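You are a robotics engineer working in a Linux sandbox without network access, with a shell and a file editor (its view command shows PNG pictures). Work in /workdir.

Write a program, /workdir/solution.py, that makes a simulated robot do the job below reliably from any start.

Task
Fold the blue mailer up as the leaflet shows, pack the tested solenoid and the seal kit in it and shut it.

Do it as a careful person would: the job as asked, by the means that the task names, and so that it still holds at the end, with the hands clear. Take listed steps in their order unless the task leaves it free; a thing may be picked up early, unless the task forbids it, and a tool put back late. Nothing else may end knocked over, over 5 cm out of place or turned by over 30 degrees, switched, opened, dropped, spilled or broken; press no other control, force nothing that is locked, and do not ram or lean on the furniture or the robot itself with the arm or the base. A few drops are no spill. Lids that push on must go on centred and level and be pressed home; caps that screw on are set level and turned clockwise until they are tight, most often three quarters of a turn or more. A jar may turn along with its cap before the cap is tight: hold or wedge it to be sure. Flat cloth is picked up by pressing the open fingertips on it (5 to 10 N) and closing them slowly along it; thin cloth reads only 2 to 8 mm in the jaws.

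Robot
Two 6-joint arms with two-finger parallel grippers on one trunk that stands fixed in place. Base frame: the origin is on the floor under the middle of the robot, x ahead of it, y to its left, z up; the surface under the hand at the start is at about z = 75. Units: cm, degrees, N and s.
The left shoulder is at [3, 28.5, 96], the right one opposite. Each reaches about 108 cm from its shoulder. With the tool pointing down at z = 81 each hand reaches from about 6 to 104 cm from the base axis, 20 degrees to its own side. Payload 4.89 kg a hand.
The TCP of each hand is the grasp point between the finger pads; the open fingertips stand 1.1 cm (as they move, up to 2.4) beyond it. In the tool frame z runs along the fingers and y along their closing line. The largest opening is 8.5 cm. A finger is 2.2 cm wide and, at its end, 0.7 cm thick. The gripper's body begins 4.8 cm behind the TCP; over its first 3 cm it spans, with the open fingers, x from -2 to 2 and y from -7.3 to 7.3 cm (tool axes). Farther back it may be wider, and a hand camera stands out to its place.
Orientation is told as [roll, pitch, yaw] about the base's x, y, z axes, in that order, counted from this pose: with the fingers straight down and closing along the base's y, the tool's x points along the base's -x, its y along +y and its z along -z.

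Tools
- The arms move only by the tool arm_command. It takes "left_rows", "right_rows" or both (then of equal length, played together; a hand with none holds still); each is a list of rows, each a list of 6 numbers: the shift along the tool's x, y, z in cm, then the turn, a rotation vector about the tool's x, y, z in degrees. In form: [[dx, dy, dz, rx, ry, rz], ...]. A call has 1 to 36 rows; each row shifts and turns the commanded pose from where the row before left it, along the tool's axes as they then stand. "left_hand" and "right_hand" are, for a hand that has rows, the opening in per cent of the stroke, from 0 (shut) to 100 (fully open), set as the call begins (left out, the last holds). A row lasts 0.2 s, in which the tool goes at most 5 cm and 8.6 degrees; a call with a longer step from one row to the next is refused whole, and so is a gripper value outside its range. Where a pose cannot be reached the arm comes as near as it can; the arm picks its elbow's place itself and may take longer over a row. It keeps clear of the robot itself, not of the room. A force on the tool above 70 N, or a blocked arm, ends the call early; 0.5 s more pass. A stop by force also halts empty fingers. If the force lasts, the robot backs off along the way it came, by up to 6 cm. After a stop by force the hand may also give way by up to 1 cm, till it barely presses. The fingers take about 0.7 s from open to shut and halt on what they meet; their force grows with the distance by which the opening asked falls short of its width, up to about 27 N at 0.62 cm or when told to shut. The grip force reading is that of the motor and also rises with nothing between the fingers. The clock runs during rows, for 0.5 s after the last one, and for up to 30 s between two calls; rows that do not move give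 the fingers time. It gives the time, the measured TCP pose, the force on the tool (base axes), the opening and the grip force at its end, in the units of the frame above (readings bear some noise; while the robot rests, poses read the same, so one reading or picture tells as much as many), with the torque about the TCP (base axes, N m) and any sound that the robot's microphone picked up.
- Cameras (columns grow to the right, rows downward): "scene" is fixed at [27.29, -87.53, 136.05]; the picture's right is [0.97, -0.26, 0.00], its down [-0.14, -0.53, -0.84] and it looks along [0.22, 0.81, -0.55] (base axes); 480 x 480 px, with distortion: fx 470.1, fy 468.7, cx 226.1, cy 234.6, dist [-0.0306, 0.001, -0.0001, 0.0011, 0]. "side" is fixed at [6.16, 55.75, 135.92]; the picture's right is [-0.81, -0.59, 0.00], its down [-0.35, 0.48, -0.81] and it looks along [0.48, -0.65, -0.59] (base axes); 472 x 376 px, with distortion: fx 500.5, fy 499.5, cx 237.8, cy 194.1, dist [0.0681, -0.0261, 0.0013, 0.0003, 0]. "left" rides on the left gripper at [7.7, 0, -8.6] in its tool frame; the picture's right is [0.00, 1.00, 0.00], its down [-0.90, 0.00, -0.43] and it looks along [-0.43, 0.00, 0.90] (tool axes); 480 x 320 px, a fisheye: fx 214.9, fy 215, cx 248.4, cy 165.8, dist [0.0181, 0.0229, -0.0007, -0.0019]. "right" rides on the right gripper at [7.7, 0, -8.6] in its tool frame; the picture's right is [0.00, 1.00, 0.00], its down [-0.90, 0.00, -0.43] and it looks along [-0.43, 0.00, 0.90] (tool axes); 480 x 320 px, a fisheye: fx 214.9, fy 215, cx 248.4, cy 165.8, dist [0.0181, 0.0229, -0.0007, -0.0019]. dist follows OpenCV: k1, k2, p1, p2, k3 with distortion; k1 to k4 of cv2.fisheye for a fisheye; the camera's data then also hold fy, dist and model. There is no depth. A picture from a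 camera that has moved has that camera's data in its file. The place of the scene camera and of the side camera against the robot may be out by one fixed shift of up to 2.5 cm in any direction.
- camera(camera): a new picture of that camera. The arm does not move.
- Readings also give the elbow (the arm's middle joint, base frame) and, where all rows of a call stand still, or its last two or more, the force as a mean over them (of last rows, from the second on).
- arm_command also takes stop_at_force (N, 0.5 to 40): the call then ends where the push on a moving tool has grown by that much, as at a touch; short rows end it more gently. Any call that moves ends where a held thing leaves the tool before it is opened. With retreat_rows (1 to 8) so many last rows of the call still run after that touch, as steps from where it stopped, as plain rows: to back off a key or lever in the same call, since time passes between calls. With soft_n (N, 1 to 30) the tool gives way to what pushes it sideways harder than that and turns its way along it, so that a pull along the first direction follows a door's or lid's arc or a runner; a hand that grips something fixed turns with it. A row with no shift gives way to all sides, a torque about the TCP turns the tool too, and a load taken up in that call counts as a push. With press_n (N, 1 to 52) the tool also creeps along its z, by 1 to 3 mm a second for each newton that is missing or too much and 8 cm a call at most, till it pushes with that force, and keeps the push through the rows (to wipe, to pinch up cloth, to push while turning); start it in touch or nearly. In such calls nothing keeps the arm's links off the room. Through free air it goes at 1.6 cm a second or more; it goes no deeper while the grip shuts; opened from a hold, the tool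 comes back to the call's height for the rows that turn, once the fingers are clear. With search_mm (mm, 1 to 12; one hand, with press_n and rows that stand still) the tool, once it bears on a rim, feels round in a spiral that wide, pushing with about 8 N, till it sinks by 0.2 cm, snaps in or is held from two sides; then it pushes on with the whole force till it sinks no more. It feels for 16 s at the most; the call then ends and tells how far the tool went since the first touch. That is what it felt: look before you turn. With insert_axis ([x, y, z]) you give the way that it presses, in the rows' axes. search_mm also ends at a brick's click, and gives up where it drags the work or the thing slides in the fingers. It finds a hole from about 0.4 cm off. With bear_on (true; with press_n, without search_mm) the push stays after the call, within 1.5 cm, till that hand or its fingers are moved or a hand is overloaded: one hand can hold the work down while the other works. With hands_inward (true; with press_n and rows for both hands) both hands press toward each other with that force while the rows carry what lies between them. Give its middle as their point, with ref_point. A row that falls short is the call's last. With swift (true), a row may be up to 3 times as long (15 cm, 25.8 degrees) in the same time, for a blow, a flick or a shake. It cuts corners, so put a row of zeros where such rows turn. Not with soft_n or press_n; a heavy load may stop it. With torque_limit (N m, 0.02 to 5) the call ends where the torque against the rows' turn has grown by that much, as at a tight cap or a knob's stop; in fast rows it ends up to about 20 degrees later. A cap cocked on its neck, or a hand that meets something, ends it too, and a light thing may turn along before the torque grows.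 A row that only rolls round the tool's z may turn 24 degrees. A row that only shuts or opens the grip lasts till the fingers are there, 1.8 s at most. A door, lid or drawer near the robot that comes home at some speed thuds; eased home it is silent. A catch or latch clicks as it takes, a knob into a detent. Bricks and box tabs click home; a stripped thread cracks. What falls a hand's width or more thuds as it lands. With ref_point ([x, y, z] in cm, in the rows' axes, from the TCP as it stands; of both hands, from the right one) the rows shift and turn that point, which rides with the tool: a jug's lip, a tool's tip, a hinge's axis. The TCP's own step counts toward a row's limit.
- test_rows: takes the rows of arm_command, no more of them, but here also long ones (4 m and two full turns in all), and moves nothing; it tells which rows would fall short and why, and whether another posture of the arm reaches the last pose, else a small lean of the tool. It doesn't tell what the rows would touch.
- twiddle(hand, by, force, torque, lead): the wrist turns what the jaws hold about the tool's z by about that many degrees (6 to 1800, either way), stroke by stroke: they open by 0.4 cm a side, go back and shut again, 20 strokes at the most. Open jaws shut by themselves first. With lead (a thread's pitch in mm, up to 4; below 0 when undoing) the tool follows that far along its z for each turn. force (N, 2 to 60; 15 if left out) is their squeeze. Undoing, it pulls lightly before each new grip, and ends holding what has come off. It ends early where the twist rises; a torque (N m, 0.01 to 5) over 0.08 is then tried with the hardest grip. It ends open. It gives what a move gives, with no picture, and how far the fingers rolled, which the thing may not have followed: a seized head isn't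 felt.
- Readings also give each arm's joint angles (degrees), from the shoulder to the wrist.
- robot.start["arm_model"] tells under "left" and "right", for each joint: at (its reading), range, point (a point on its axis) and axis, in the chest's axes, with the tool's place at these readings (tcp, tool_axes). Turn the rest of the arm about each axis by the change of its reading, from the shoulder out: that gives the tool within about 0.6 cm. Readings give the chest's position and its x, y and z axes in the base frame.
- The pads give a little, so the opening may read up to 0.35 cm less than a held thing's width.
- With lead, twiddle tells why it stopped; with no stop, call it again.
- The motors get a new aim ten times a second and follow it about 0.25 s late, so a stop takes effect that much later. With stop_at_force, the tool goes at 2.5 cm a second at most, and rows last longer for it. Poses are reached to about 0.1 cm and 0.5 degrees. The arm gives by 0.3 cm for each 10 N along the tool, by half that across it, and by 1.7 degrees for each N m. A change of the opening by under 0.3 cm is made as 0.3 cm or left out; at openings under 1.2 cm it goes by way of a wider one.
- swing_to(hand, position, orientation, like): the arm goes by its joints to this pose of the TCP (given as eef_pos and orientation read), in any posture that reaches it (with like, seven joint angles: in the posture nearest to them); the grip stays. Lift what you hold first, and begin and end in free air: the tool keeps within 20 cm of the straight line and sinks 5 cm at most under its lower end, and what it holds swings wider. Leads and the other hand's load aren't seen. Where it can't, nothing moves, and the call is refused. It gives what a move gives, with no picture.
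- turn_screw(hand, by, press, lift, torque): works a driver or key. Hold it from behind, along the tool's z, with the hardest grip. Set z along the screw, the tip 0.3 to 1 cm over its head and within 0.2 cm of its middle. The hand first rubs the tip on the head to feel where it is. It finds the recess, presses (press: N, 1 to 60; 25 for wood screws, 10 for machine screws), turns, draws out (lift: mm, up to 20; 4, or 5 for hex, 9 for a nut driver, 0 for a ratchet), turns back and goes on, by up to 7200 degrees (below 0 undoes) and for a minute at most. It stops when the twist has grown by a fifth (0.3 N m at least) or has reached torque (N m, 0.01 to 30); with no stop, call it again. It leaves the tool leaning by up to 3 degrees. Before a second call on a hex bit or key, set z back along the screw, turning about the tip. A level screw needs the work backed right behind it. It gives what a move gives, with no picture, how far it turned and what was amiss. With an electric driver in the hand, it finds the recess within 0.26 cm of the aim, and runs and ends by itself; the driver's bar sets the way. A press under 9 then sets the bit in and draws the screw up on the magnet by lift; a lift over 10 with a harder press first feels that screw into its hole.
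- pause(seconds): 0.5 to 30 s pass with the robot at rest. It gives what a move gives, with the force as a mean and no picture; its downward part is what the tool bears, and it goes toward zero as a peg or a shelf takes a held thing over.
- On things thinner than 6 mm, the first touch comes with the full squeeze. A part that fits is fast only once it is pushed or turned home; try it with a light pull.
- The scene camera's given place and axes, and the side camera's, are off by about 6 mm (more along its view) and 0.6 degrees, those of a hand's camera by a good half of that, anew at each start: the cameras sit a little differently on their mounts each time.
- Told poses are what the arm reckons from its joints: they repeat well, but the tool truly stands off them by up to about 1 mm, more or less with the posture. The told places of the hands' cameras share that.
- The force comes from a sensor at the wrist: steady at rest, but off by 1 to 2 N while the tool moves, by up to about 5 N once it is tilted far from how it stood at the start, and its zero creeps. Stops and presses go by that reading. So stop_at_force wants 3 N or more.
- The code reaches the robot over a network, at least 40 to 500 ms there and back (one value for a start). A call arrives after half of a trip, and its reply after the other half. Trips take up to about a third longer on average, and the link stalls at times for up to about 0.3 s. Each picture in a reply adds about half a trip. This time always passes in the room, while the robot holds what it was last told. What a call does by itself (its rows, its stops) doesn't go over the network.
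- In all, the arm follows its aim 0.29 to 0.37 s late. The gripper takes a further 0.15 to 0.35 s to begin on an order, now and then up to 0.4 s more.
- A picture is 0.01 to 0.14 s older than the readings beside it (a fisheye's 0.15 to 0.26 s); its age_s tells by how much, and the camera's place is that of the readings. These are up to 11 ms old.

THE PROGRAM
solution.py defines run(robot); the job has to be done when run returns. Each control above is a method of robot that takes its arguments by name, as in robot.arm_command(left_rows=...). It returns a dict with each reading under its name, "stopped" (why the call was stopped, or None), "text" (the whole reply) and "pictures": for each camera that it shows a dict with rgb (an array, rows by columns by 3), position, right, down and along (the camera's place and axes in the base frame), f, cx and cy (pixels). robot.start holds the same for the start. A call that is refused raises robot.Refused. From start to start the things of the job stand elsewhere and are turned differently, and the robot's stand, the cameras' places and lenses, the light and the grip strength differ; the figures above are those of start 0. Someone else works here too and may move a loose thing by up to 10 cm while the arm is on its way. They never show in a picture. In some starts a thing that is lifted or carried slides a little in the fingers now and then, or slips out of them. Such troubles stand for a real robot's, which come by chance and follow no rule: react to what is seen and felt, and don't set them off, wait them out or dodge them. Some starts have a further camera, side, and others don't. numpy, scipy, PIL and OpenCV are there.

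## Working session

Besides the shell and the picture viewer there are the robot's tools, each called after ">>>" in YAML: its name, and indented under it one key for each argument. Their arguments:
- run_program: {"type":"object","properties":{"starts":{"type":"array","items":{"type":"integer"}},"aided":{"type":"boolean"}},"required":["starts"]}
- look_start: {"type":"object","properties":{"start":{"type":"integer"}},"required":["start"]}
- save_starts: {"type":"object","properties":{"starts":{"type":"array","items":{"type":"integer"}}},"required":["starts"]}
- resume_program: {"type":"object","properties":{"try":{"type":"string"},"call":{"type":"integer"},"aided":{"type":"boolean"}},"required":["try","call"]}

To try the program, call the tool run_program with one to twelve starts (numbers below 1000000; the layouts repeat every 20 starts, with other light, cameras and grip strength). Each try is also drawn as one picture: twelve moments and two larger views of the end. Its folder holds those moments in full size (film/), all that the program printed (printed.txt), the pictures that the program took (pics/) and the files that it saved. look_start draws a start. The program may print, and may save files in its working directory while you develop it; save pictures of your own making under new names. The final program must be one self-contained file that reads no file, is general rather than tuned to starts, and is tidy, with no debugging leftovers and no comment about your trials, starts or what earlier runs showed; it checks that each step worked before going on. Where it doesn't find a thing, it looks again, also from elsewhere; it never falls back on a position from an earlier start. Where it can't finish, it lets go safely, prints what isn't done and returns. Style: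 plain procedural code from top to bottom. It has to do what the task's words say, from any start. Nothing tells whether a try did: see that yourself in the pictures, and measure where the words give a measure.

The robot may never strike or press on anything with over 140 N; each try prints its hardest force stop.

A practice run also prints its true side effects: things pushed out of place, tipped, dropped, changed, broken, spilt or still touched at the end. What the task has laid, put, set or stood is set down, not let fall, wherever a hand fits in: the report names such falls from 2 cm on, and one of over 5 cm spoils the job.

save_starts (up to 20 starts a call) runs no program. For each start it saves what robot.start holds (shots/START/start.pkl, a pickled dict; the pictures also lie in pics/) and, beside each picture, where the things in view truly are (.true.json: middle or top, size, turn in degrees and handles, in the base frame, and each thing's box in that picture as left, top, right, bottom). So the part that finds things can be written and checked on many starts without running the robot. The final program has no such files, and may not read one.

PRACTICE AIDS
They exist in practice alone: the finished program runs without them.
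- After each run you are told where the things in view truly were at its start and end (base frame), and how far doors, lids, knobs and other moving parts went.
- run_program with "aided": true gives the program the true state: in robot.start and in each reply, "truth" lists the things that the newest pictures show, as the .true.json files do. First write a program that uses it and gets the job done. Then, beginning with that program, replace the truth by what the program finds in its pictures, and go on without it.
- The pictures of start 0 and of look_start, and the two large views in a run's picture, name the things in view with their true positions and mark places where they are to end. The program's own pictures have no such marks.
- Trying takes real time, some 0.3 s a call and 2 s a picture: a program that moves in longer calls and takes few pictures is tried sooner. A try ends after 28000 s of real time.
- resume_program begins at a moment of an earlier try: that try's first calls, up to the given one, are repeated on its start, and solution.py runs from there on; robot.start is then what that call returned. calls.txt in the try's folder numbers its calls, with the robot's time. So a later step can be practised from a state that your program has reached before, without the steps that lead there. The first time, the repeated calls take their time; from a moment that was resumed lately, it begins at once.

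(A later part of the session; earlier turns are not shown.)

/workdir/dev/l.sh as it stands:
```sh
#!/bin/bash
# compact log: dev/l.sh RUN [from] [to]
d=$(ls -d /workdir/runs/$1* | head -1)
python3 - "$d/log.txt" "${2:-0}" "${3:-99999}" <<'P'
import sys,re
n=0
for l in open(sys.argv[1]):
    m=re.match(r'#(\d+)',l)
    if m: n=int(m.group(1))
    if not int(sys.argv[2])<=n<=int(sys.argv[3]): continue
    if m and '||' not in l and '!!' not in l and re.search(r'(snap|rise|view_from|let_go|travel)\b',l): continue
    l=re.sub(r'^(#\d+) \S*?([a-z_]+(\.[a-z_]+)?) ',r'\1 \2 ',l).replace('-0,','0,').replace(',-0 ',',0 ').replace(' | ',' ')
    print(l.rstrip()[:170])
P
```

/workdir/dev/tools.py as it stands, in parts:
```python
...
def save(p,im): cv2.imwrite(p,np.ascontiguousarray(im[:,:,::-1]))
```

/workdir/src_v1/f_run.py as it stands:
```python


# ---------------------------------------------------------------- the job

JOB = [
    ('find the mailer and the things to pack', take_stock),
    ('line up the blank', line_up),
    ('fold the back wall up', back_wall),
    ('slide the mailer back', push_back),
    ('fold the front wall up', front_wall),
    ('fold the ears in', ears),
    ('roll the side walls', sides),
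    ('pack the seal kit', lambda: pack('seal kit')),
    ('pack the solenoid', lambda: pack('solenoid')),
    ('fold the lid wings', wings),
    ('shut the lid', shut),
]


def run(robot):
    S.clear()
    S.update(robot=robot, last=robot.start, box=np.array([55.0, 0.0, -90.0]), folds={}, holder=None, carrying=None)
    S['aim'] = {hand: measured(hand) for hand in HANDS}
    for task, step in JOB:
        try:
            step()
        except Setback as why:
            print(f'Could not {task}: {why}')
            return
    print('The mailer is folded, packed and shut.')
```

```bash
cd /workdir; cat src/e_fold.py src/f_run.py
```

```text
# ---------------------------------------------------------------- sliding the blank

def slide(corners, places):
    """Set a fingertip of each hand in one of the blank's inner corners and take the blank through these places."""
    def pose(hand, gap, height, place=None):
        return at([*(CORNER + gap) * corners[hand], height], axes(camera[hand]), place=place)

    halfway = rot(Z, (places[0][2] + places[-1][2]) / 2)
    camera = {hand: max((U, -U), key=lambda side: halfway @ side @ [-1, -0.4 * SIDE[hand], 0]) for hand in HANDS}
    move({hand: [pose(hand, 0.75, 10)] for hand in HANDS}, widths={hand: 0 for hand in HANDS})
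    floor = {}
    for hand in HANDS:
        if move({hand: [pose(hand, 0.75, 0.7)]}, step=0.5, stop_at_force=9):
            raise Setback('something lies beside the mailer')
        floor[hand] = where(hand)[2] + 0.05 if feel(hand, -1.1 * Z) else 0.0
        if floor[hand] > 0.24:
            raise Setback('a finger came down on the mailer')
    paths = {hand: [pose(hand, 0.75, floor[hand])] + [pose(hand, 0, floor[hand], place) for place in [S['box'], *places]]
             for hand in HANDS}
    if move(paths, step=0.8, turn=3, rest=2, stop_at_force=20):
        raise Setback('the mailer is caught on something')
    S['box'] = np.array([*places[-1][:2], wrap(places[-1][2])])
    move({hand: [pose(hand, 0.5, floor[hand] + 0.1), pose(hand, 0.5, 10)] for hand in HANDS})


def lies_at(spot, within=1.0):
    return np.linalg.norm((S['box'] - spot)[:2]) < within and abs(wrap(S['box'][2] - spot[2])) < 2.5 * within


def line_up():
    """Slide and turn the flat blank till its lid points away from the robot, a quarter turn at most in a stroke."""
    for _ in range(5):
        look()
        make_room()
        look()
        if lies_at(S['spots']['back']):
            return
        places = route()
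        first = places[0][2] + np.clip(places[-1][2] - places[0][2], -4, 4)
        su, sv = leftmost_corner(first)
        stroke = [place for place in places if abs(wrap(place[2] + heading(CORNER * (su, sv)) - 90)) < 73]
        slide({'left': (su, sv), 'right': (-su, -sv)}, stroke)
    raise Setback('the blank would not go into place')


# ---------------------------------------------------------------- back and front wall

def behind(hinge, out, angle, radius, R, up=Z):
    """Pose of the shut fingertips against the outer face of a panel that stands at this angle."""
    normal = R.T @ swing(np.zeros(3), out, angle + 90, 1, up=up)
    return at(swing(hinge, out, angle, radius, -(0.15 + 1.1 * abs(normal[0]) + 0.43 * abs(normal[1])), up), R)


def pry(hand, hinge, out, length, top):
    """Raise a flat panel: a corner of the fingertips presses on its cut edge and goes round its crease."""
    R, off = axes(-V), np.array([1.1 * (out @ V), 0, 2.4])
    spot = np.array([*hinge, 0]) + out * (length + 0.8)
    go(hand, spot + 10 * Z, R, off, 0)
    approach(hand, spot + 0.7 * Z, R, off)
    floor = where(hand)[2] + 0.05 if feel(hand, -1.1 * Z) else 0.0
    if floor > 0.26:
        raise Setback('the finger came down on the card')
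    go(hand, spot + floor * Z, R, off, rest=2)
    if not feel(hand, -1.8 * out):
        raise Setback('the edge of the card was not found')
    hinge = where(hand, off) - out * length
    press(hand, -out, 17)
    for _ in range(12):
        arm = where(hand, off) - hinge
        angle = np.degrees(np.arctan2(arm[2], arm @ out))
        radial = swing(np.zeros(3), out, angle + 5, 1)
        if angle > top - 4 or force(hand) @ radial < 3:
            break
        press(hand, -radial, 17, swing(np.zeros(3), out, angle + 95, 0.175 * length), rest=0)
    shift(hand, out + 0.5 * Z, step=0.3, rest=0)
    rise(hand, 10)
    if angle < top - 12:
        raise Setback('the finger slipped off the edge of the card')


def overfold(hand, hinge, out, finger):
    """Push a wall far over, so that it springs back to upright."""
    move({hand: [finger(a) for a in span(60, 142)]}, step=1)
    aim = 142
    for _ in range(6):
        arm = where(hand) - hinge
        angle = np.degrees(np.arctan2(arm[2] - 0.4, arm @ out))
        if angle > 161 or np.linalg.norm(force(hand)) > 44:
            break
        by = np.clip(164 - angle, 3, 9)
        aim += by
        if aim < 160:
            move({hand: [finger(aim)]}, step=0.3)
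        else:
            shift(hand, -0.09 * by * Z, step=0.3)
    move({hand: [finger(a) for a in span(150, 75)]}, step=1)


def carry_lid_over():
    """Take the tuck flap, raising it first if it lies flat, and swing it over with the lid and the back wall."""
    hinge = np.array([0, 5.65, 0.15])
    back, flap = max(S['folds']['back'], 0), S['folds']['flap']
    if back + flap < 28:
        hold('right', (2, -1), axes(-V, 0, -10), OPEN, 32)
        pry('left', (0, 23.11), V, 5.84, 60)
        flap = 32
    else:
        hold('right', (18, 0), axes(U, 15, 0), OPEN, 25)

    def on_flap(back, slope, radius):
        return at(swing(swing(hinge, V, back, 17.46), V, slope, radius), R)

    R = axes(-U, 0, 10)
    middle = swing(swing(hinge, V, back, 17.46), V, back + flap, 3.2)
    travel('left', middle + 4.5 * Z, R, width=6.5)
    approach('left', middle - 0.2 * Z, R)
    move({'left': [on_flap(back, 80, 2.3)]}, step=0.3)
    if not 0.15 < grip('left', 0) < 0.6:
        raise Setback('the tuck flap is not between the fingers')
    move({'left': [on_flap(a, 80, 2.3) for a in span(back, 0)]}, rest=0)
    feel('left', -2.5 * Z)
    off = R.T @ (swing(hinge, V, 0, 17.46) - where('left', np.zeros(3)))
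    if abs(where('right')[0]) < 9:
        let_go('right')
        hold('right', (18, 0), axes(U, 15, 0), OPEN, 25)

    def carried(angle):
        lean = 90 - np.interp(angle, [0, 70, 140], [80, 100, 125])
        return at(swing(hinge, V, angle, 17.35), axes(-U, 0, lean), off)

    move({'left': [carried(a) for a in (*span(0, 143), *span(143, 76))]})
    if opening('left') < 0.15:
        raise Setback('the tuck flap slipped out of the fingers')
    grip('left', 3)
    rise('left', 28)


def back_wall():
    """Bring the back wall up by the lid, and crease it with a finger."""
    hinge = np.array([0, 5.65, 0.15])

    def finger(angle):
        return behind(hinge, V, angle, 5.6, axes(-U, -15, np.interp(angle, [70, 150], [30, 0])))

    look('back', 'flap')
    if S['folds']['back'] < 58:
        line_up()
        carry_lid_over()
    else:
        hold('right', (18, 0), axes(U, 15, 0), OPEN, 25)
    R = axes(-U, -15, 30)
    move({'left': [at([-20, 12, 25], axes(-U)), at([-19, 15, 7], R), at([0, 14, 6], R), finger(60)]}, widths={'left': 0})
    overfold('left', hinge, V, finger)
    shift('left', 5 * V + 2 * Z, rest=0)
    shift('left', -20 * U, rest=0)
    let_go('right')
    S['folds'].update({f'{hand} back ear': -38 for hand in HANDS}, flap=5)
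    if look('back', expect=92) < 78:
        raise Setback('the back wall does not stay up')


def push_back():
    """Slide the mailer away from the table's edge, so that the front wall lies on the table."""
    for _ in range(3):
        if lies_at(S['spots']['front'], 1.5):
            return
        slide({hand: (SIDE[hand], -1) for hand in HANDS}, [S['spots']['front']])
        look()
    raise Setback('the mailer would not go into place')


def front_wall():
    """Raise the front wall by its edge, hook a finger under it and crease it."""
    hinge = np.array([-4.5, -5.65, 0.15])

    def finger(angle):
        R = axes(-V, -22, np.interp(angle, [60, 130], [-25, -8]))
        return behind(hinge, -V, angle, np.interp(angle, [60, 140], [5.0, 5.3]), R)

    flat = look('front') < 22
    push_back()
    R = axes(-V, 20, -10)
    travel('right', [1, -5, 6] if flat else [1, -3, 12], R, width=0)
    hold('right', (1, 2.6), R, 0, 32)
    if flat:
        pinned = where('right')
        pry('left', (-2.5, -5.65), -V, 6.45, 66)
        S['box'][:2] = to_base(S['box'], where('right') - pinned)[:2]
    R = axes(-V, -22, -25)
    move({'left': [at([-4.5, v, z], R) for v, z in ((-14, 7), (-13, 1.6), (-11.8, 1.6))] + [finger(60)]},
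         step=1, widths={'left': 0})
    overfold('left', hinge, -V, finger)
    shift('left', -2.5 * V, rest=0)
    rise('left', 14)
    let_go('right')
    for hand in HANDS:
        shift(hand, 16 * SIDE[hand] * U + 4 * Z, rest=0)
    S['folds'].update({f'{hand} front ear': -36 for hand in HANDS})
    if look('front', expect=90) < 70:
        raise Setback('the front wall does not stay up')


# ---------------------------------------------------------------- ears and side walls

def release(hand):
    s = SIDE[hand]
    grip(hand, 3)
    S['holder'] = None
    shift(hand, [3.5 * s, 0, 10], rest=0)
    shift(hand, [14 * s, 0, 2])


def clasp(hand, v, z):
    """Hold the mailer by the upper edge of an upright panel, taking over from the other hand."""
    if S['holder'] == (hand, v, z):
        return
    s = SIDE[hand]
    R, spot = axes(s * U, 20 * s, 0), np.array([3.8 * s, v, z])
    rise(hand, z + 11)
    move({hand: [at(spot + [u * s, 0, 8.5], R) for u in (15, 3.1)]}, widths={hand: 5.5})
    approach(hand, spot, R)
    if not 0.15 < grip(hand, 0) < 0.6:
        raise Setback('the card is not between the fingers')
    if S['holder']:
        release(OTHER[hand])
    S['holder'] = (hand, v, z)


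def hold_front(hand):
    """Hold the mailer by its front wall, where the hands reach all round it."""
    clasp(hand, -5.65, 3.6)
    if not lies_at(S['spots']['work'], 0.3):
        s = SIDE[hand]
        S['box'] = S['spots']['work'].copy()
        go(hand, [3.8 * s, -5.65, 3.6], axes(s * U, 20 * s, 0), step=1, turn=2, rest=2)


def fold_in(hand, hinge, ahead, heights, inward):
    """Sweep an ear or a wing round its upright crease till it lies flat, so that it springs back to square."""
    s = SIDE[hand]

    def finger(angle):
        height = np.interp(angle, [0, 90, 150], heights)
        R = axes(-V, s * np.interp(angle, [75, 100, 140, 172], [49, 42, 30, 20]),
                 ahead * np.interp(angle, [-10, 25, 90, 140, 172], inward))
        return behind(np.array([*hinge, height]), s * U, angle, 4.0, R, up=ahead * V)

    R, v = axes(-V, 49 * s, 0), hinge[1] - 6.1 * ahead
    move({hand: [at([22 * s, v, heights[0] + 9], R), at([12.2 * s, v, heights[0]], R)]}, widths={hand: 0})
    move({hand: [finger(a) for a in span(-10, 172, 8)]}, step=1, rest=2)
    move({hand: [finger(a) for a in span(172, 75, 8)]}, step=1)
    shift(hand, 11 * s * U + 9 * Z)


def ears():
    look()
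    for hand in HANDS:
        hold_front(OTHER[hand])
        fold_in(hand, (9 * SIDE[hand], 5.68), -1, (2.0, 1.6, 1.1), (0, 8, 8, 14, 19))
        fold_in(hand, (9 * SIDE[hand], -5.68), 1, (2.0, 1.6, 1.1), (0, 0, 0, 2, 10))
    release('left')
    S['folds']['front'] = 90
    if look(*EARS, expect=90) < 0:
        raise Setback('an ear still stands out')
    S['folds'].update(dict.fromkeys(EARS, 90))


def square_back(hand):
    """Set the back wall all but upright by a wing of the lid, and sweep that wing back a little.

    Farther back the ears would stand too high for the side walls; farther in the wing would catch them.
    """
    s = SIDE[hand]
    R, spot = rot(Z, 7 * s) @ axes(s * U, 20 * s, 0), np.array([11.5 * s, 6.4, 12.5])
    travel(hand, spot + [12 * s, 0, 6], R, width=6)
    go(hand, spot + [2.2 * s, 0, 6], R, rest=0)
    approach(hand, spot, R)
    if not 0.15 < grip(hand, 0) < 0.6:
        raise Setback("the lid's wing is not between the fingers")
    grip(hand, 3)
    shift(hand, [12 * s, 0, 3])


def raise_side(hand, hinge, width):
    """Tip the mailer to get a finger under a flat side, lift it, and bend its top and inner wall inward."""
    other, s = OTHER[hand], SIDE[hand]
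    out, level = s * U, S['aim'][other]

    def tilted(angle):
        pivot, Q = to_base(S['box'], -9.33 * out), rot(rot(Z, S['box'][2]) @ (-s * V), angle)
        return pivot + Q @ (level[0] - pivot), Q @ level[1]

    def finger(wall, top, flap, lean, gap=0.0):
        knee = swing(swing(hinge, out, wall, 6.5), out, wall + top, 0.67)
        return at(swing(knee, out, wall + top + flap, 3.2, -0.15), axes(-V, lean * s, 0),
                  (0, s * (gap / 2 + 0.35), reach(gap)))

    R, pad = axes(-V, 55 * s, 0), (0, 1.05 * s, -0.2)
    go(hand, [28 * s, hinge[1], 12], R, width=0)
    approach(hand, [26.5 * s, hinge[1], 3.6], R, pad)
    move({other: [tilted(4), tilted(9)]}, step=0.6)
    go(hand, [22.1 * s, hinge[1], 3.6], R, pad, step=1)
    move({other: [tilted(4), level]}, step=0.6)
    move({hand: [at(swing(hinge, out, a, 13.3), R, pad) for a in span(16, 52)]}, step=1)

    stages = np.array([(55, 8, 8, 50), (90, 10, 8, 35), (90, 50, 8, 20), (90, 85, 8, 0)], float)
    move({hand: [finger(*x) for i in (0, 1) for x in np.linspace(stages[i], stages[i + 1], 8)]}, step=1)
    for gap in (1.5, 3, width):
        move({hand: [finger(*stages[2], gap)]}, step=0.5, widths={hand: gap})
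    move({hand: [finger(*x, width) for x in np.linspace(stages[2], stages[3], 6)[1:]]}, step=1)


def raise_side_again(hand, hinge, width, angle):
    """Straddle a side that is bent but has sprung back to this angle, and stand it up."""
    s = SIDE[hand]

    def finger(angle, radius):
        return at(swing(hinge, s * U, angle, radius, -0.22), axes(-V, (90 - angle) * s, 0), (0, s * width / 2, reach(width)))

    move({hand: [finger(angle - 10, radius) for radius in (20, 11)]}, widths={hand: width})
    move({hand: [finger(a, 5.9) for a in span(angle - 10, 90)]}, step=0.6)


def side_wall(hand):
    """Raise a side over its ears, roll its top and its inner wall down inside, and press the tabs home."""
    s, width = SIDE[hand], 4.4
    out, front = s * U, -1.6 * V
    hinge = front + 9.33 * out + 0.15 * Z
    hold_front(OTHER[hand])
    square_back(hand)
    clicks, angle = S['clicks'], S['folds'][hand + ' side']
    if angle < 35:
        raise_side(hand, hinge, width)
    else:
        raise_side_again(hand, hinge, width, angle)
    R = axes(-V)
    move({hand: [at(front + (9.55 - width / 2) * out + z * Z, R, (0, 0, reach(width))) for z in (5.5, 3.0)]}, step=0.4)
    R = axes(-V, -6 * s, 0)
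    for width in (3.4, 2.6, 2.0, 1.1):
        go(hand, front + 9.52 * out + 5.6 * Z, R, (0, -s * max(width, 1.3) / 2, reach(width) - 3.75), width, step=0.5, rest=3)
    shift(hand, -0.6 * Z, step=0.15)
    pinched = opening(hand)
    grip(hand, 3)
    rise(hand, 12)
    if not 0.6 < pinched < 1.6:
        raise Setback(f'the {hand} side wall did not close over its ears')

    R = axes(-V, 0, -15)
    go(hand, 9 * out + 11 * Z, R, width=0)
    approach(hand, 9 * out + 7.9 * Z, R)
    if not feel(hand, -1.5 * Z):
        raise Setback(f'the {hand} side wall does not stay up')
    press(hand, -Z, 32, rest=10)
    let_go(hand)
    shift(hand, 12 * out + 4 * Z)
    if S['clicks'] == clicks:
        raise Setback(f'the tabs of the {hand} side wall did not click home')


def sides():
    look(*SIDES)
    for hand in HANDS[::-1]:
        if S['folds'][hand + ' side'] < 78:
            side_wall(hand)
    if S['holder']:
        release(S['holder'][0])
    if look(*SIDES, expect=90) < 78:
        raise Setback('a side wall does not stay up')
    S['folds'].update(dict.fromkeys(SIDES, 90))


# ---------------------------------------------------------------- packing and shutting

def packed(name):
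    look()
    score, place = find_thing(S['pics'], name, S['box'])
    u, v, _ = to_local(S['box'], [*place[:2], TABLE])
    return score > LIKE - 0.19 and abs(u) < 7 and abs(v) < 4


def beside(hand, height):
    """A point by the mailer from which the way in is clear of its upright lid."""
    return 21 * SIDE[hand], -0.5, height


def pack(name):
    if packed(name):
        return
    hand = pick(name)
    carry(hand, name, beside(hand, LOW), S['box'])
    carry(hand, name, (*THINGS[name]['slot'], HIGH), S['box'])
    set_down(hand, name, 0.3)
    shift(hand, 22 * SIDE[hand] * U)
    if not packed(name):
        raise Setback(f'the {name} is not to be seen in the mailer')


def wings():
    look()
    for hand in HANDS[::-1]:
        clasp(OTHER[hand], 5.7, 21.0)
        fold_in(hand, (8.23 * SIDE[hand], 5.7), -1, (13, 13, 13), (0, 8, 12, 20, 25))
    release('right')
    if look(*WINGS, expect=90) < 65:
        raise Setback('a wing of the lid still stands out')


def shut():
    """Crease the tuck flap, then take flap and lid between the fingers and steer the flap in behind the front wall."""
    hinge, width = np.array([0, 5.65, 6.65]), 4.5

    def knee(lid, u):
        return swing(hinge + u * U, V, 90 + lid, 10.96)

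    def bent(lid, flap):
        return at(swing(knee(lid, 3.8), V, 90 + lid + flap, 3.4), rot(U, lid + flap) @ axes(U, 20, 0))

    def on_flap(lid, flap, radius, lean):
        point = swing(knee(lid, 2), V, 90 + lid + flap, radius, -0.2)
        return at(point, axes(U, 0, -lean), (0, width / 2, reach(width)))

    def on_lid(lid, lean):
        point = swing(hinge + 2 * U, V, 90 + lid, 6.85, -0.15)
        return at(point, axes(U, 0, -lean), (0, -width / 2, reach(width)))

    def through(pose, stages, **options):
        return move({'right': [pose(*x) for a, b in zip(stages, stages[1:]) for x in np.linspace(a, b, 8)]},
                    step=1, **options)

    clasp('right', 5.7, 21.0)
    R, off, rim = axes(-U, -22, 0), (-0.5, 0, reach(7)), np.array([-9.48, 0, 6.85])
    go('left', rim + [-10, 0, 8], R, off, 7)
    approach('left', rim + 0.9 * Z, R, off)
    bear('left', 25)

    through(bent, [(0, 0), (-12, 85), (0, 42)])
    grip('right', width)
    S['holder'] = None
    shift('right', [2, -4, 5])
    go('right', [2, 7, 28], axes(U))
    through(on_flap, [(0, 20, 5.3, 0), (3, 70, 5.0, 0), (3, 112, 4.4, 0), (30, 118, 4.4, 0), (54, 120, 3.9, 10),
                      (62, 118, 3.6, 16), (70, 112, 3.2, 22)])
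    through(on_lid, [(70, 22), (76, 0), (88, -15), (93, -15)])
    rise('right', 16)
    let_go('left')
    look('lid', 'flap', expect=90)
    if S['folds']['lid'] < 68 or S['folds']['flap'] < 78:
        raise Setback('the lid does not stay shut with its flap inside')


# ---------------------------------------------------------------- the job

def withdraw(hand):
    """Set down or let go what a hand has, and draw it back along its fingers."""
    S['aim'][hand] = measured(hand)
    if S['carrying'] and S['carrying'][0] == hand:
        name = S['carrying'][1]
        if holds(hand, name):
            if S['folds']['front'] > 45 and abs(where(hand)[0]) < 18:
                carry(hand, name, beside(hand, HIGH), S['box'])
            set_down(hand, name, 0)
        else:
            note_place(hand, name)
    if S['aim'][hand][0][2] < TABLE + 31:
        if opening(hand) > 0.15:
            grip(hand, opening(hand) + 2)
        shift(hand, -10 * rot(Z, -S['box'][2]) @ S['aim'][hand][1][:, 2], step=1, stop_at_force=25)
        rise(hand, 34)
    S['last'] = S['robot'].swing_to(hand=hand, position=[56, -26 * SIDE[hand], TABLE + 36], orientation=[0, 0, 0],
                                    like=S['robot'].start[hand + '_joint angles'])
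    S['aim'][hand], S['pics'] = measured(hand), None


def back_off():
    """Get both hands clear, the one that holds the mailer last."""
    holder, S['holder'] = S['holder'] or ['right'], None
    for hand in (OTHER[holder[0]], holder[0]):
        try:
            withdraw(hand)
        except (Setback, S['robot'].Refused) as why:
            print(f'The {hand} hand did not come clear: {why}')


JOB = [
    ('find the mailer and the things to pack', take_stock),
    ('line up the blank', line_up),
    ('fold the back wall up', back_wall),
    ('fold the front wall up', front_wall),
    ('fold the ears in', ears),
    ('roll the side walls', sides),
    ('pack the solenoid', lambda: pack('solenoid')),
    ('pack the seal kit', lambda: pack('seal kit')),
    ("fold the lid's wings", wings),
    ('shut the lid', shut),
]


def run(robot):
    S.clear()
    S.update(robot=robot, last=robot.start, box=np.array([55.0, 0.0, -90.0]), folds=dict(FLAT),
             pics=None, holder=None, carrying=None, clicks=0)
    S['aim'] = {hand: measured(hand) for hand in HANDS}
    for index, (task, step) in enumerate(JOB):
        for _ in range(4):
            try:
                step()
                break
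            except (Setback, robot.Refused) as why:
                print(f'Setback on the way to {task}: {why}')
                back_off()
        else:
            print('Not done: ' + '; '.join(task for task, _ in JOB[index:]))
            return
    print('The mailer is folded, packed and shut.')
```

```bash
cd /workdir; cat dev/hook.py; dev/l.sh 054_start17 | head -90
```

```text
# ---- development hooks
import sys as _sys, pickle as _pickle
np.set_printoptions(precision=2, suppress=True, linewidth=200)
_L = {'n': 0, 'seen': {}, 'T': {}}
def log(*a): print(*a, file=_L['f'], flush=True)
def _short(n): return ''.join(w[0] for w in n.split()).upper() if n != 'lid' else 'LID'
def _things(r):
    t = r.get('truth') or []
    if isinstance(t, dict): t = t.get('things', t)
    return {x['name'].replace('blue mailer ', ''): x for x in t}
class _Proxy:
    def __init__(self, robot): self.r = robot; self.start = robot.start; self.Refused = robot.Refused
    def __getattr__(self, name):
        def call(**kw):
            r = getattr(self.r, name)(**kw); _L['n'] += 1
            f = _sys._getframe(1); names = []
            while f and f.f_code.co_name not in ('run', '_run'):
                if f.f_code.co_name not in ('f', 'send', 'move', '<lambda>', '<listcomp>', 'shift', 'go'): names.append(f.f_code.co_name)
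                f = f.f_back
            s = f"#{_L['n']} {'.'.join(names[::-1])}"
            old, S['last'] = S['last'], r
            for h in HANDS:
                if h + '_rows' in kw:
                    s += f" | {h[0]} " + ','.join('%.1f' % x for x in where(h)) + ' F' + ','.join('%.0f' % x for x in force(h)) + (f" w{opening(h)}" if 0.05 < opening(h) < 8.3 else '')
                elif name == 'arm_command' and np.linalg.norm(force(h)) > (40 if not r.get('stopped') or 'changed by as' in r['stopped'] or 'held thing' in r['stopped'] else 0) or _L.get('both') and name == 'arm_command':
                    s += f" | ({h[0]} " + ','.join('%.1f' % x for x in where(h)) + ' F' + ','.join('%.0f' % x for x in force(h)) + ')'
            S['last'] = old
            if r.get('stopped'): s += ' touch' if 'changed by as' in r['stopped'] else ' !!STOP ' + r['stopped'][:75]
            if r.get('heard'): s += ' !!HEARD ' + r['heard']
            T = _things(r); _L['T'].update(T); seen = _L['seen']; t = ''
            for n in sorted(T):
                if 'now' in T[n] and abs(T[n]['now'] - seen.get(n, 0)) >= 2.5:
                    seen[n] = T[n]['now']; t += f" {_short(n)}={T[n]['now']:.0f}"
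            for n, tag in (('blue mailer', 'box'), ('seal kit', 'kit'), ('tested solenoid', 'sol')):
                if n in T:
                    m = T[n]; b = np.array([*m['centre'], m['yaw'] / 5])
                    if np.abs(b - seen.get(n, 0)).max() > 0.25:
                        seen[n] = b; t += f" {tag}{m['centre']}{m['yaw']:.0f}".replace(', ', ',') + (f"t{m['tilt']}" if m.get('tilt') else '')
            log(s + (' ||' + t if t else ''))
            return r
        return call
def _err(p):
    m = _L['T'].get('blue mailer')
    return None if not m else np.array([p[0] - m['centre'][0], p[1] - m['centre'][1], wrap(p[2] - m['yaw'])])
_find_mailer, _find_thing, _calibrate, _lay_out, _run = find_mailer, find_thing, calibrate, lay_out, run
def find_mailer(pics, folds, *a, **k):
    r = _find_mailer(pics, folds, *a, **k)
    log('  @@ mailer', r[0], 'err', _err(r[0]), 'mech', _err(S['box']), ' '.join(f'{_short(k).lower()}{r[1][k]:.0f}' for k in (a[1] if len(a) > 1 else ())), *['%.3f' % x for x in r[2:]]); return r
def find_thing(pics, name, *a, **k):
    r = _find_thing(pics, name, *a, **k); log('  @@', name, '%.2f' % r[0], r[1]); return r
def calibrate(*a):
    r = _calibrate(*a); log('  @@ cal err', _err(r[1]), S['left', 'mount'], S['right', 'mount']); return r
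def lay_out(pics):
    _lay_out(pics); log('  @@ spots', S['spots'])
    cv2.imwrite('map.png', np.dstack([S['bare'] * 120, needed_room() * 120, (footprint('solenoid', 0) | footprint('seal kit', 0)) * 255]).astype(np.uint8)[::-1, ::-1])
def _wrapped(task, step):
    def f():
        log('==', task, _L['n'])
        _pickle.dump({k: v for k, v in S.items() if k not in ('robot', 'last', 'pics')}, open(f"S_{_L['n']}.pkl", 'wb'))
        try: step()
        except Setback as e: log('  !!SETBACK', e); raise
    return f
JOB = [(t, _wrapped(t, s)) for t, s in JOB]
def run(robot):
    _L['f'] = open('log.txt', 'w'); _L['T'].update(_things(robot.start))
    if RESUME:
        global JOB
        path, first, count = RESUME
        _L['n'] = int(re.search(r'S_(\d+)', path).group(1)); JOB = JOB[first:first + count]
        keep = _pickle.load(open(path, 'rb'))
        class D(dict):
            def clear(self): pass
            def update(self, **k): dict.update(self, **k); dict.update(self, keep)
        globals()['S'] = D()
    _run(_Proxy(robot))
== find the mailer and the things to pack 0
#1 lift_hands.rise l -6.3,9.3,27.6 F0,0,0 || box[56.6,-12.9,75.1]68 kit[33.1,-44.6,75.9]66 sol[43.9,19.9,76.2]-11
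  @@ mailer [ 56.69 -12.75  68.62] err [0.09 0.15 0.62] mech [  -1.6   12.9 -158. ]  0.968
  @@ mailer [ 56.54 -12.84  68.25] err [-0.06  0.06  0.25] mech [  -1.6   12.9 -158. ]  0.959
  @@ cal err [-0.01 -0.01  0.41] [-0.07  0.09 -0.44  0.03 -0.02 -0.05] [-0.11 -0.05 -0.22 -0.03 -0.03  0.23]
  @@ solenoid 0.89 [43.8 19.9 78. ]
  @@ seal kit 0.85 [ 33.1  -45.05  66.  ]
  @@ spots {'back': array([ 34.25,  -7.  , -90.  ]), 'front': array([ 50.,  -7., -90.]), 'work': array([ 50.,  -7., -90.])}
== line up the blank 10
  @@ mailer [ 56.57 -12.87  68.52] err [-0.03  0.03  0.52] mech [-0.01 -0.01  0.41]  0.968
#16 make_room.pick l 25.7,23.9,30.8 F0,0,-0
#17 pick.approach l 25.5,23.8,13.3 F0,0,1
#18 pick.approach l 25.5,23.8,10.3 F0,0,0
  @@ solenoid 0.82 [43.85 19.8  78.  ]
#20 make_room.pick l 25.5,23.8,5.2 F0,0,1 w5.62 || sol[37.2,21.4,76.2]-45
#21 pick.approach l 25.6,23.8,0.4 F0,0,1 w5.62
#22 pick.grip l 25.6,23.8,0.4 F0,0,1
  !!SETBACK the solenoid is not between the fingers
#23 back_off.withdraw l 27.4,24.1,10.3 F0,0,-0
#25 back_off.withdraw
#26 back_off.withdraw
== line up the blank 26
  @@ mailer [ 56.55 -12.85  68.5 ] err [-0.05  0.05  0.5 ] mech [-0.03  0.03  0.52]  0.968
#30 make_room.pick l 25.5,23.8,30.9 F1,-1,0
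#31 pick.approach l 25.7,23.8,13.0 F0,0,1
#32 pick.approach l 25.6,23.8,10.1 F0,0,1
  @@ solenoid 0.80 [36.95 21.15 46.  ]
#34 make_room.pick l 24.7,30.6,10.1 F0,0,-1
#35 pick.approach l 24.7,30.7,10.2 F0,0,-1
  @@ solenoid 0.87 [37.4 21.6 44. ]
#37 make_room.pick l 25.2,30.4,5.1 F0,0,0 w5.62
#38 pick.approach l 25.1,30.3,0.5 F0,0,0 w5.62
#39 pick.grip l 25.1,30.3,0.5 F0,-1,0 w2.41
#40 make_room.pick l 25.1,30.3,2.2 F0,0,-2 w2.41 || sol[37.2,21.3,77.9]-46
#41 make_room.carry l 25.1,30.3,2.2 F0,0,-2 w2.41
#42 make_room.carry l 34.0,0.4,2.2 F0,0,-1 w2.41 || sol[68.2,18.9,77.8]-90
#43 make_room.set_down l 34.0,0.4,1.4 F0,-1,-1 w2.41 || sol[68.2,18.9,77.1]-90
#44 set_down.feel l 34.0,0.4,0.5 F0,-1,0 w2.41 touch || sol[68.1,19.0,76.2]-90
#45 set_down.grip l 34.0,0.4,0.5 F0,-1,-1 w3.18
#46 make_room.set_down l 34.0,0.4,3.5 F-1,0,-1 w3.18
  @@ mailer [ 56.53 -12.87  68.37] err [-0.07  0.03  0.37] mech [-0.05  0.05  0.5 ]  0.970
#52 line_up.slide l 15.9,7.0,10.0 F0,0,0 r -16.1,-7.0,9.9 F0,0,-0
#53 line_up.slide l 16.0,7.1,0.7 F0,0,0
#54 slide.feel l 16.0,7.0,-0.0 F0,0,1 touch
#55 line_up.slide r -16.0,-7.1,0.6 F0,-1,-0
#56 slide.feel r -16.0,-7.1,-0.0 F0,0,0 touch
#57 line_up.slide l 17.6,14.5,0.0 F4,1,0 r -15.5,12.0,0.1 F-3,-1,0 || box[44.6,-7.0,75.2]50
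#58 line_up.slide l 11.0,2.7,0.2 F2,0,4 r -10.6,27.7,0.3 F-1,-2,3 || box[42.5,-7.2,75.2]-2
#59 line_up.slide l 11.0,2.7,0.2 F2,0,5 r -10.6,27.8,0.3 F-1,-2,4
#60 line_up.slide l 15.6,6.7,10.0 F0,0,0 r -15.8,-6.8,10.1 F1,0,-0
  @@ mailer [42.42 -7.33 -1.81] err [-0.18 -0.13  0.19] mech [-0.09  0.2  -1.35]  0.964
  @@ mailer [42.42 -7.31 -1.74] err [-0.18 -0.11  0.26] mech [-0.18 -0.13  0.19]  0.964
#66 line_up.slide l -16.0,7.0,10.1 F0,0,0 r 16.0,-7.0,10.0 F0,0,-0
#67 line_up.slide l -16.0,6.9,0.8 F0,0,1
#68 slide.feel l -16.0,6.9,-0.0 F0,0,1 touch
#69 line_up.slide r 16.1,-7.0,0.7 F0,0,-0
#70 slide.feel r 16.1,-7.0,0.0 F1,0,0 touch
#71 line_up.slide l -15.3,11.0,-0.0 F-3,2,1 r 10.1,-10.4,0.1 F3,-2,0 || box[39.9,-6.9,75.2]-19
#72 line_up.slide l -15.3,12.5,0.0 F0,0,0 r 7.6,-12.3,0.4 F3,-2,0 touch || RFE=4 box[38.7,-7.4,75.2]-26
  !!SETBACK the mailer is caught on something
#73 back_off.withdraw l -15.3,12.6,10.1 F0,1,0
#75 back_off.withdraw
#76 back_off.withdraw r 7.3,-12.2,10.4 F1,0,0 || RFE=0
#78 back_off.withdraw
== line up the blank 78
  @@ mailer [ 38.59  -7.53 -25.77] err [-0.21 -0.13  0.23] mech [ 3.62  0.09 24.26]  0.962
  @@ mailer [ 38.6   -7.53 -25.75] err [-0.2  -0.13  0.25] mech [-0.21 -0.13  0.23]  0.962
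#82 line_up.slide l -16.0,7.1,10.0 F0,0,1 r 16.0,-7.1,10.0 F0,1,-0
#83 line_up.slide l -16.0,7.1,0.7 F0,0,1
#84 slide.feel l -16.0,7.1,0.0 F0,0,1 touch
#85 line_up.slide r 16.0,-7.1,0.7 F1,0,-0
#86 slide.feel r 16.0,-7.1,-0.0 F1,0,0 touch
#87 line_up.slide l -15.7,7.2,0.1 F0,0,0 r 15.0,-6.6,0.3 F4,0,0 touch || RFE=4 box[38.6,-7.1,75.2]-27
  !!SETBACK the mailer is caught on something
#88 back_off.withdraw l -15.6,7.3,10.1 F0,0,-0
#90 back_off.withdraw
#91 back_off.withdraw r 14.7,-6.7,10.3 F0,0,0 || RFE=1
#93 back_off.withdraw
== line up the blank 93
  @@ mailer [ 38.53  -7.2  -26.66] err [-0.07 -0.2   0.34] mech [-0.   -0.53  1.25]  0.962
  @@ mailer [ 38.52  -7.19 -26.69] err [-0.08 -0.19  0.31] mech [-0.07 -0.2   0.34]  0.962
#97 line_up.slide l -16.1,7.1,10.0 F0,1,1 r 16.0,-7.2,9.9 F0,0,1
#98 line_up.slide l -16.0,7.0,0.8 F-1,0,0
#99 slide.feel l -16.0,7.0,-0.0 F0,0,1 touch
#100 line_up.slide r 16.0,-7.0,0.6 F0,0,0
#101 slide.feel r 16.1,-7.0,0.0 F0,0,1 touch
#102 line_up.slide l -15.5,6.7,0.0 F0,0,0 r 15.3,-6.7,0.3 F2,0,0 touch || RFE=3
  !!SETBACK the mailer is caught on something
#103 back_off.withdraw l -15.6,6.8,10.0 F0,1,-1
#105 back_off.withdraw
```

```bash
cd /workdir; ls runs/054_start17 runs/054_start17/film | head -50; dev/l.sh 054_start19 | grep -n -E "@@|SETBACK|box" | head -40
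```

```text
runs/054_start17:
S_0.pkl
S_10.pkl
S_26.pkl
S_78.pkl
S_93.pkl
calls.txt
film
film.png
log.txt
map.png
pics
printed.txt
solution.py

runs/054_start17/film:
00_0s.png
01_18s.png
02_42s.png
03_62s.png
04_84s.png
05_104s.png
06_124s.png
07_152s.png
08_182s.png
09_215s.png
10_257s.png
11_292s.png
2:#1 survey.view_from l -19.0,7.2,30.6 F0,0,0 r 19.0,7.2,30.6 F0,0,0 || box[49.1,-4.4,75.1]146 kit[41.4,-38.7,75.9]-67 sol[52.2,22.4,76.2]-106
3:  @@ mailer [ 49.07  -4.06 146.24] err [-0.03  0.34  0.24] mech [  5.9   4.4 124. ]  0.851
4:  @@ mailer [ 49.22  -4.29 145.92] err [ 0.12  0.11 -0.08] mech [  5.9   4.4 124. ]  0.820
5:  @@ cal err [-0.11  0.29  0.04] [ 0.06  0.15 -0.51  0.1  -0.15  0.19] [ 0.14  0.1  -0.39  0.07 -0.16  0.1 ]
6:  @@ solenoid 0.89 [ 52.05  22.3  -16.  ]
7:  @@ seal kit 0.91 [ 41.4 -38.5 -68. ]
8:  @@ spots {'back': array([ 34.25,  -7.  , -90.  ]), 'front': array([ 50.,  -7., -90.]), 'work': array([ 50.,  -7., -90.])}
10:  @@ mailer [ 48.87  -4.1  146.35] err [-0.23  0.3   0.35] mech [-0.11  0.29  0.04]  0.846
14:  @@ solenoid 0.82 [ 52.35  22.5  -18.  ]
28:  @@ seal kit 0.85 [ 41.45 -38.85 -68.  ]
39:  @@ mailer [ 48.85  -4.11 146.26] err [-0.25  0.29  0.26] mech [-0.23  0.3   0.35]  0.838
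45:#57 line_up.slide l 21.9,5.6,-0.0 F4,-1,1 r -11.2,8.3,0.1 F-3,1,0 || box[40.5,-6.9,75.2]164
46:#58 line_up.slide l 19.8,10.6,0.0 F3,1,0 r -12.1,1.5,0.1 F-2,0,0 || box[42.3,-7.0,75.2]-175
48:  @@ mailer [  42.26   -6.73 -175.01] err [-0.04  0.17 -0.01] mech [ 0.05 -0.1  -0.44]  0.707
49:  @@ mailer [  42.11   -6.77 -174.96] err [-0.19  0.13  0.04] mech [ 0.05 -0.1  -0.44]  0.748
50:  @@ mailer [  42.08   -6.78 -174.96] err [-0.22  0.12  0.04] mech [-0.19  0.13  0.04]  0.748
51:  @@ mailer [  42.05   -6.81 -174.99] err [-0.25  0.09  0.01] mech [-0.19  0.13  0.04]  0.751
57:#82 line_up.slide l -10.0,-10.8,0.1 F-4,-3,0 r 15.5,10.6,-0.0 F4,2,1 || box[39.4,-7.0,75.2]-158
58:#83 line_up.slide l -8.3,-12.4,0.3 F-2,0,0 r 15.5,11.7,-0.0 F1,0,0 touch || LFE=3 box[38.6,-6.5,75.1]-153
59:  !!SETBACK the mailer is caught on something
65:  @@ mailer [  38.68   -6.25 -152.95] err [0.08 0.35 0.05] mech [  3.45  -0.21 -21.99]  0.733
66:  @@ mailer [  38.68   -6.27 -152.8 ] err [0.08 0.33 0.2 ] mech [  3.45  -0.21 -21.99]  0.782
67:  @@ mailer [  38.68   -6.27 -152.79] err [0.08 0.33 0.21] mech [0.08 0.33 0.2 ]  0.782
68:  @@ mailer [  38.64   -6.28 -152.68] err [0.04 0.32 0.32] mech [0.08 0.33 0.2 ]  0.794
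74:#110 line_up.slide l -14.9,-6.4,0.2 F-2,0,0 r 16.0,7.1,-0.0 F0,0,0 touch || box[38.5,-6.9,75.2]-152
75:  !!SETBACK the mailer is caught on something
81:  @@ mailer [  38.49   -6.63 -152.39] err [-0.11  0.27 -0.39] mech [ 0.04  0.62 -0.68]  0.743
82:  @@ mailer [  38.59   -6.57 -152.49] err [-0.01  0.33 -0.49] mech [ 0.04  0.62 -0.68]  0.736
83:  @@ mailer [  38.59   -6.57 -152.5 ] err [-0.01  0.33 -0.5 ] mech [-0.01  0.33 -0.49]  0.736
84:  @@ mailer [  38.59   -6.61 -152.38] err [-0.01  0.29 -0.38] mech [-0.01  0.33 -0.49]  0.755
91:  !!SETBACK the mailer is caught on something
97:  @@ mailer [  38.75   -6.41 -152.92] err [0.15 0.39 0.08] mech [-0.01  0.19  0.62]  0.750
98:  @@ mailer [  38.75   -6.5  -152.94] err [0.15 0.3  0.06] mech [-0.01  0.19  0.62]  0.777
99:  @@ mailer [  38.74   -6.5  -152.93] err [0.14 0.3  0.07] mech [0.15 0.3  0.06]  0.777
100:  @@ mailer [  38.74   -6.48 -152.97] err [0.14 0.32 0.03] mech [0.15 0.3  0.06]  0.752
107:  !!SETBACK the mailer is caught on something
```

```bash
cd /workdir; python3 -c "
from PIL import Image
import glob
a=Image.open('runs/054_start17/film/10_257s.png');b=Image.open(sorted(glob.glob('runs/054_start19/film/*'))[-2]);print(a.size,b.size)
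w=Image.new('RGB',(a.width+b.width,a.height));w.paste(a,(0,0));w.paste(b,(a.width,0));w.save('tmp_a.png')"; ls runs/054_start19/pics | head -60 | tr '\n' ' '
```

```text
(640, 400) (640, 400)
000_left.json 000_left.png 000_right.json 000_right.png 000_scene.json 000_scene.png 000_side.json 000_side.png 002_left.json 002_left.png 003_right.json 003_right.png 005_left.json 005_left.png 006_right.json 006_right.png 009_left.json 009_left.png 010_right.json 010_right.png 015_left.json 015_left.png 016_right.json 016_right.png 022_left.json 022_left.png 043_right.json 043_right.png 064_left.json 064_left.png 065_right.json 065_right.png 082_left.json 082_left.png 083_right.json 083_right.png 086_left.json 086_left.png 087_right.json 087_right.png 089_left.json 089_left.png 090_right.json 090_right.png 093_left.json 093_left.png 094_right.json 094_right.png 096_left.json 096_left.png 097_right.json 097_right.png 117_left.json 117_left.png 118_right.json 118_right.png 120_left.json 120_left.png 121_right.json 121_right.png 
```

View /workdir/tmp_a.png

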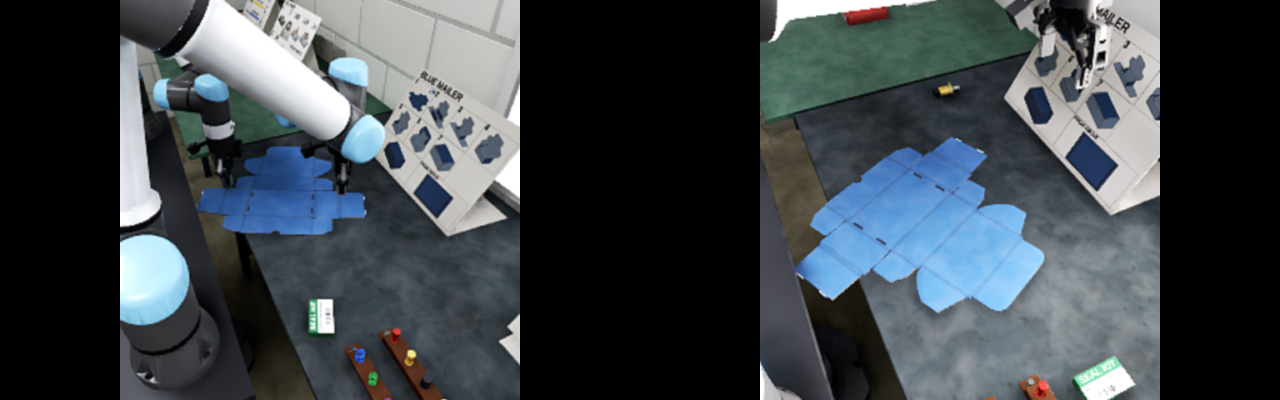

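```bash
cd /workdir; cat dev/t7.py; cat dev/t8.py; cat dev/ed.py
```

```text
# offline check of look on saved pictures: t7.py RUN
import sys,time,pickle,re; sys.path.insert(0,'/workdir/dev')
from tools import loadpic, truth, glob, tile, save
exec(''.join(open(f'/workdir/src/{n}.py').read() for n in ('a_base','b_vision','c_motion')))
np.set_printoptions(precision=2,suppress=True,linewidth=200)
run=sys.argv[1]
steps=sorted(int(re.search(r'S_(\d+)',f).group(1)) for f in glob.glob(f'/workdir/runs/{run}/S_*.pkl'))
files=sorted(glob.glob(f'/workdir/runs/{run}/pics/*.png'))
num=lambda f:int(f.split('/')[-1].split('_')[0])
calls=[l for l in open(f'/workdir/runs/{run}/log.txt')]
snaps=[int(re.match(r'#(\d+)',l).group(1)) for l in calls if re.match(r'#\d+ \S*snap',l)]
hand=[f for f in files if num(f)>0]
assert len(hand)==len(snaps),(len(hand),len(snaps))
pic=dict(zip(snaps,hand))
B=[e for e in EARS if 'back' in e]; F=[e for e in EARS if 'front' in e]
plan=[None,None,((),None,{}),(('back',),88,dict.fromkeys(B,-38)),((),None,{}),(('front',),90,dict.fromkeys(F,-36)),(EARS,90,{}),(SIDES,90,{}),((),None,{}),((),None,{}),(WINGS,90,{}),(('lid',),90,{'flap':90})]
folds=dict(FLAT)
for i,n in enumerate(steps+[max(snaps)]):
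    if not plan[i]: continue
    old=pickle.load(open(f'/workdir/runs/{run}/S_{min(n,steps[-1])}.pkl','rb')); S.update(old)
    ns=[k for k in snaps if k<=n][-2:]
    pics=[develop('left' if 'left' in pic[k] else 'right',loadpic(pic[k])) for k in ns]
    names,expect,upd=plan[i]
    tr=[m for l in calls for m in [re.search(r'@@ mailer \[(.*?)\] err \[(.*?)\]',l)] if m]
    folds.update(upd)
    for label,ex in (('done',expect),('stale',None)):
        if label=='stale' and not names: continue
        S.update(pics=pics,folds=dict(folds),box=old['box']+[0.5,-0.4,1]); t=time.time()
        survey=lambda:[]
        try: look(*names,expect=ex)
        except Setback as e: print(e)
        print(i,label,S['box']-old['box'],{k:round(v) for k,v in S['folds'].items() if k in (*names,'back','lid','flap')},'%.3f %.1fs'%(overlap(pics,[blue_card(p) for p in pics],S['box'],card(S['folds'])),time.time()-t))
        if label=='done': keep=S['folds']
    folds=dict(keep)
    if i>=8:
        for name in THINGS:
            sc,pl=find_thing(pics,name,S['box']); print('    ',name,'%.2f'%sc,to_local(S['box'],[*pl[:2],75])[:2])
import sys,pickle; sys.path.insert(0,'/workdir/dev')
from tools import truth
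exec(''.join(open(f'/workdir/src/{n}.py').read() for n in ('a_base','b_vision','c_motion','d_table')))
np.set_printoptions(precision=1,suppress=True,linewidth=200)
E={**dict.fromkeys((2,11,17,19),25.3),**dict.fromkeys((0,7,8),30.3),**dict.fromkeys((6,9,12,14,16),35.3),1:40.3,**dict.fromkeys((3,4,10,13,15,18),45.3)}
for s in range(20):
    T=truth(s); m=T['blue mailer']
    if s not in E: print(s,m['centre'],m['yaw'],{k:v['centre'] for k,v in T.items() if 'mailer' not in k}); continue
    rack=[v['centre'][1] for k,v in T.items() if 'spool' in k or 'spring' in k]
    S['box']=np.array([*m['centre'][:2],m['yaw']]); S['edge']=E[s]
    mid=np.clip(max(rack)+42,-7,8) if rack else 0
    S['spots']=dict(back=np.array([E[s]+9,mid,-90]))
    out=f'{s} e{E[s]} yaw {m["yaw"]} mid {mid:.0f} box {S["box"][:2]}'
    for k in range(4):
        places=route()
        first = places[0][2] + np.clip(places[-1][2] - places[0][2], -4, 4)
        su, sv = leftmost_corner(first)
        stroke = [place for place in places if abs(wrap(place[2] + heading(CORNER * (su, sv)) - 90)) < 73]
        L=np.array([to_base(p,[*CORNER*(su,sv),0]) for p in stroke]); R=np.array([to_base(p,[*-CORNER*(su,sv),0]) for p in stroke])
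        rim=np.vstack([to_base(p,np.vstack(card(FLAT))) for p in stroke[19:]])
        out+=f' | to {stroke[-1][2]:.0f} edge+{min(L[:,0].min(),R[:,0].min())-E[s]:.1f} pan {min(np.hypot(L[:,0]-6,L[:,1]-42).min(),np.hypot(R[:,0]-6,R[:,1]+42).min()):.0f} far+{rim[:,0].max()-E[s]:.0f} xmax {max(L[:,0].max(),R[:,0].max()):.0f}'
        S['box']=stroke[-1]
        if len(stroke)==len(places): break
    print(out)
def sub(path, old, new):
    s=open(path).read()
    assert s.count(old)==1, (path, old, s.count(old))
    open(path,'w').write(s.replace(old,new))
def between(path, a, b, new):
    s=open(path).read()
    i=s.index(a); j=s.index(b,i) if b else len(s)
    open(path,'w').write(s[:i]+new+s[j:])
A,B,C,D,E,F=[f'/workdir/src/{n}.py' for n in ('a_base','b_vision','c_motion','d_table','e_fold','f_run')]
```

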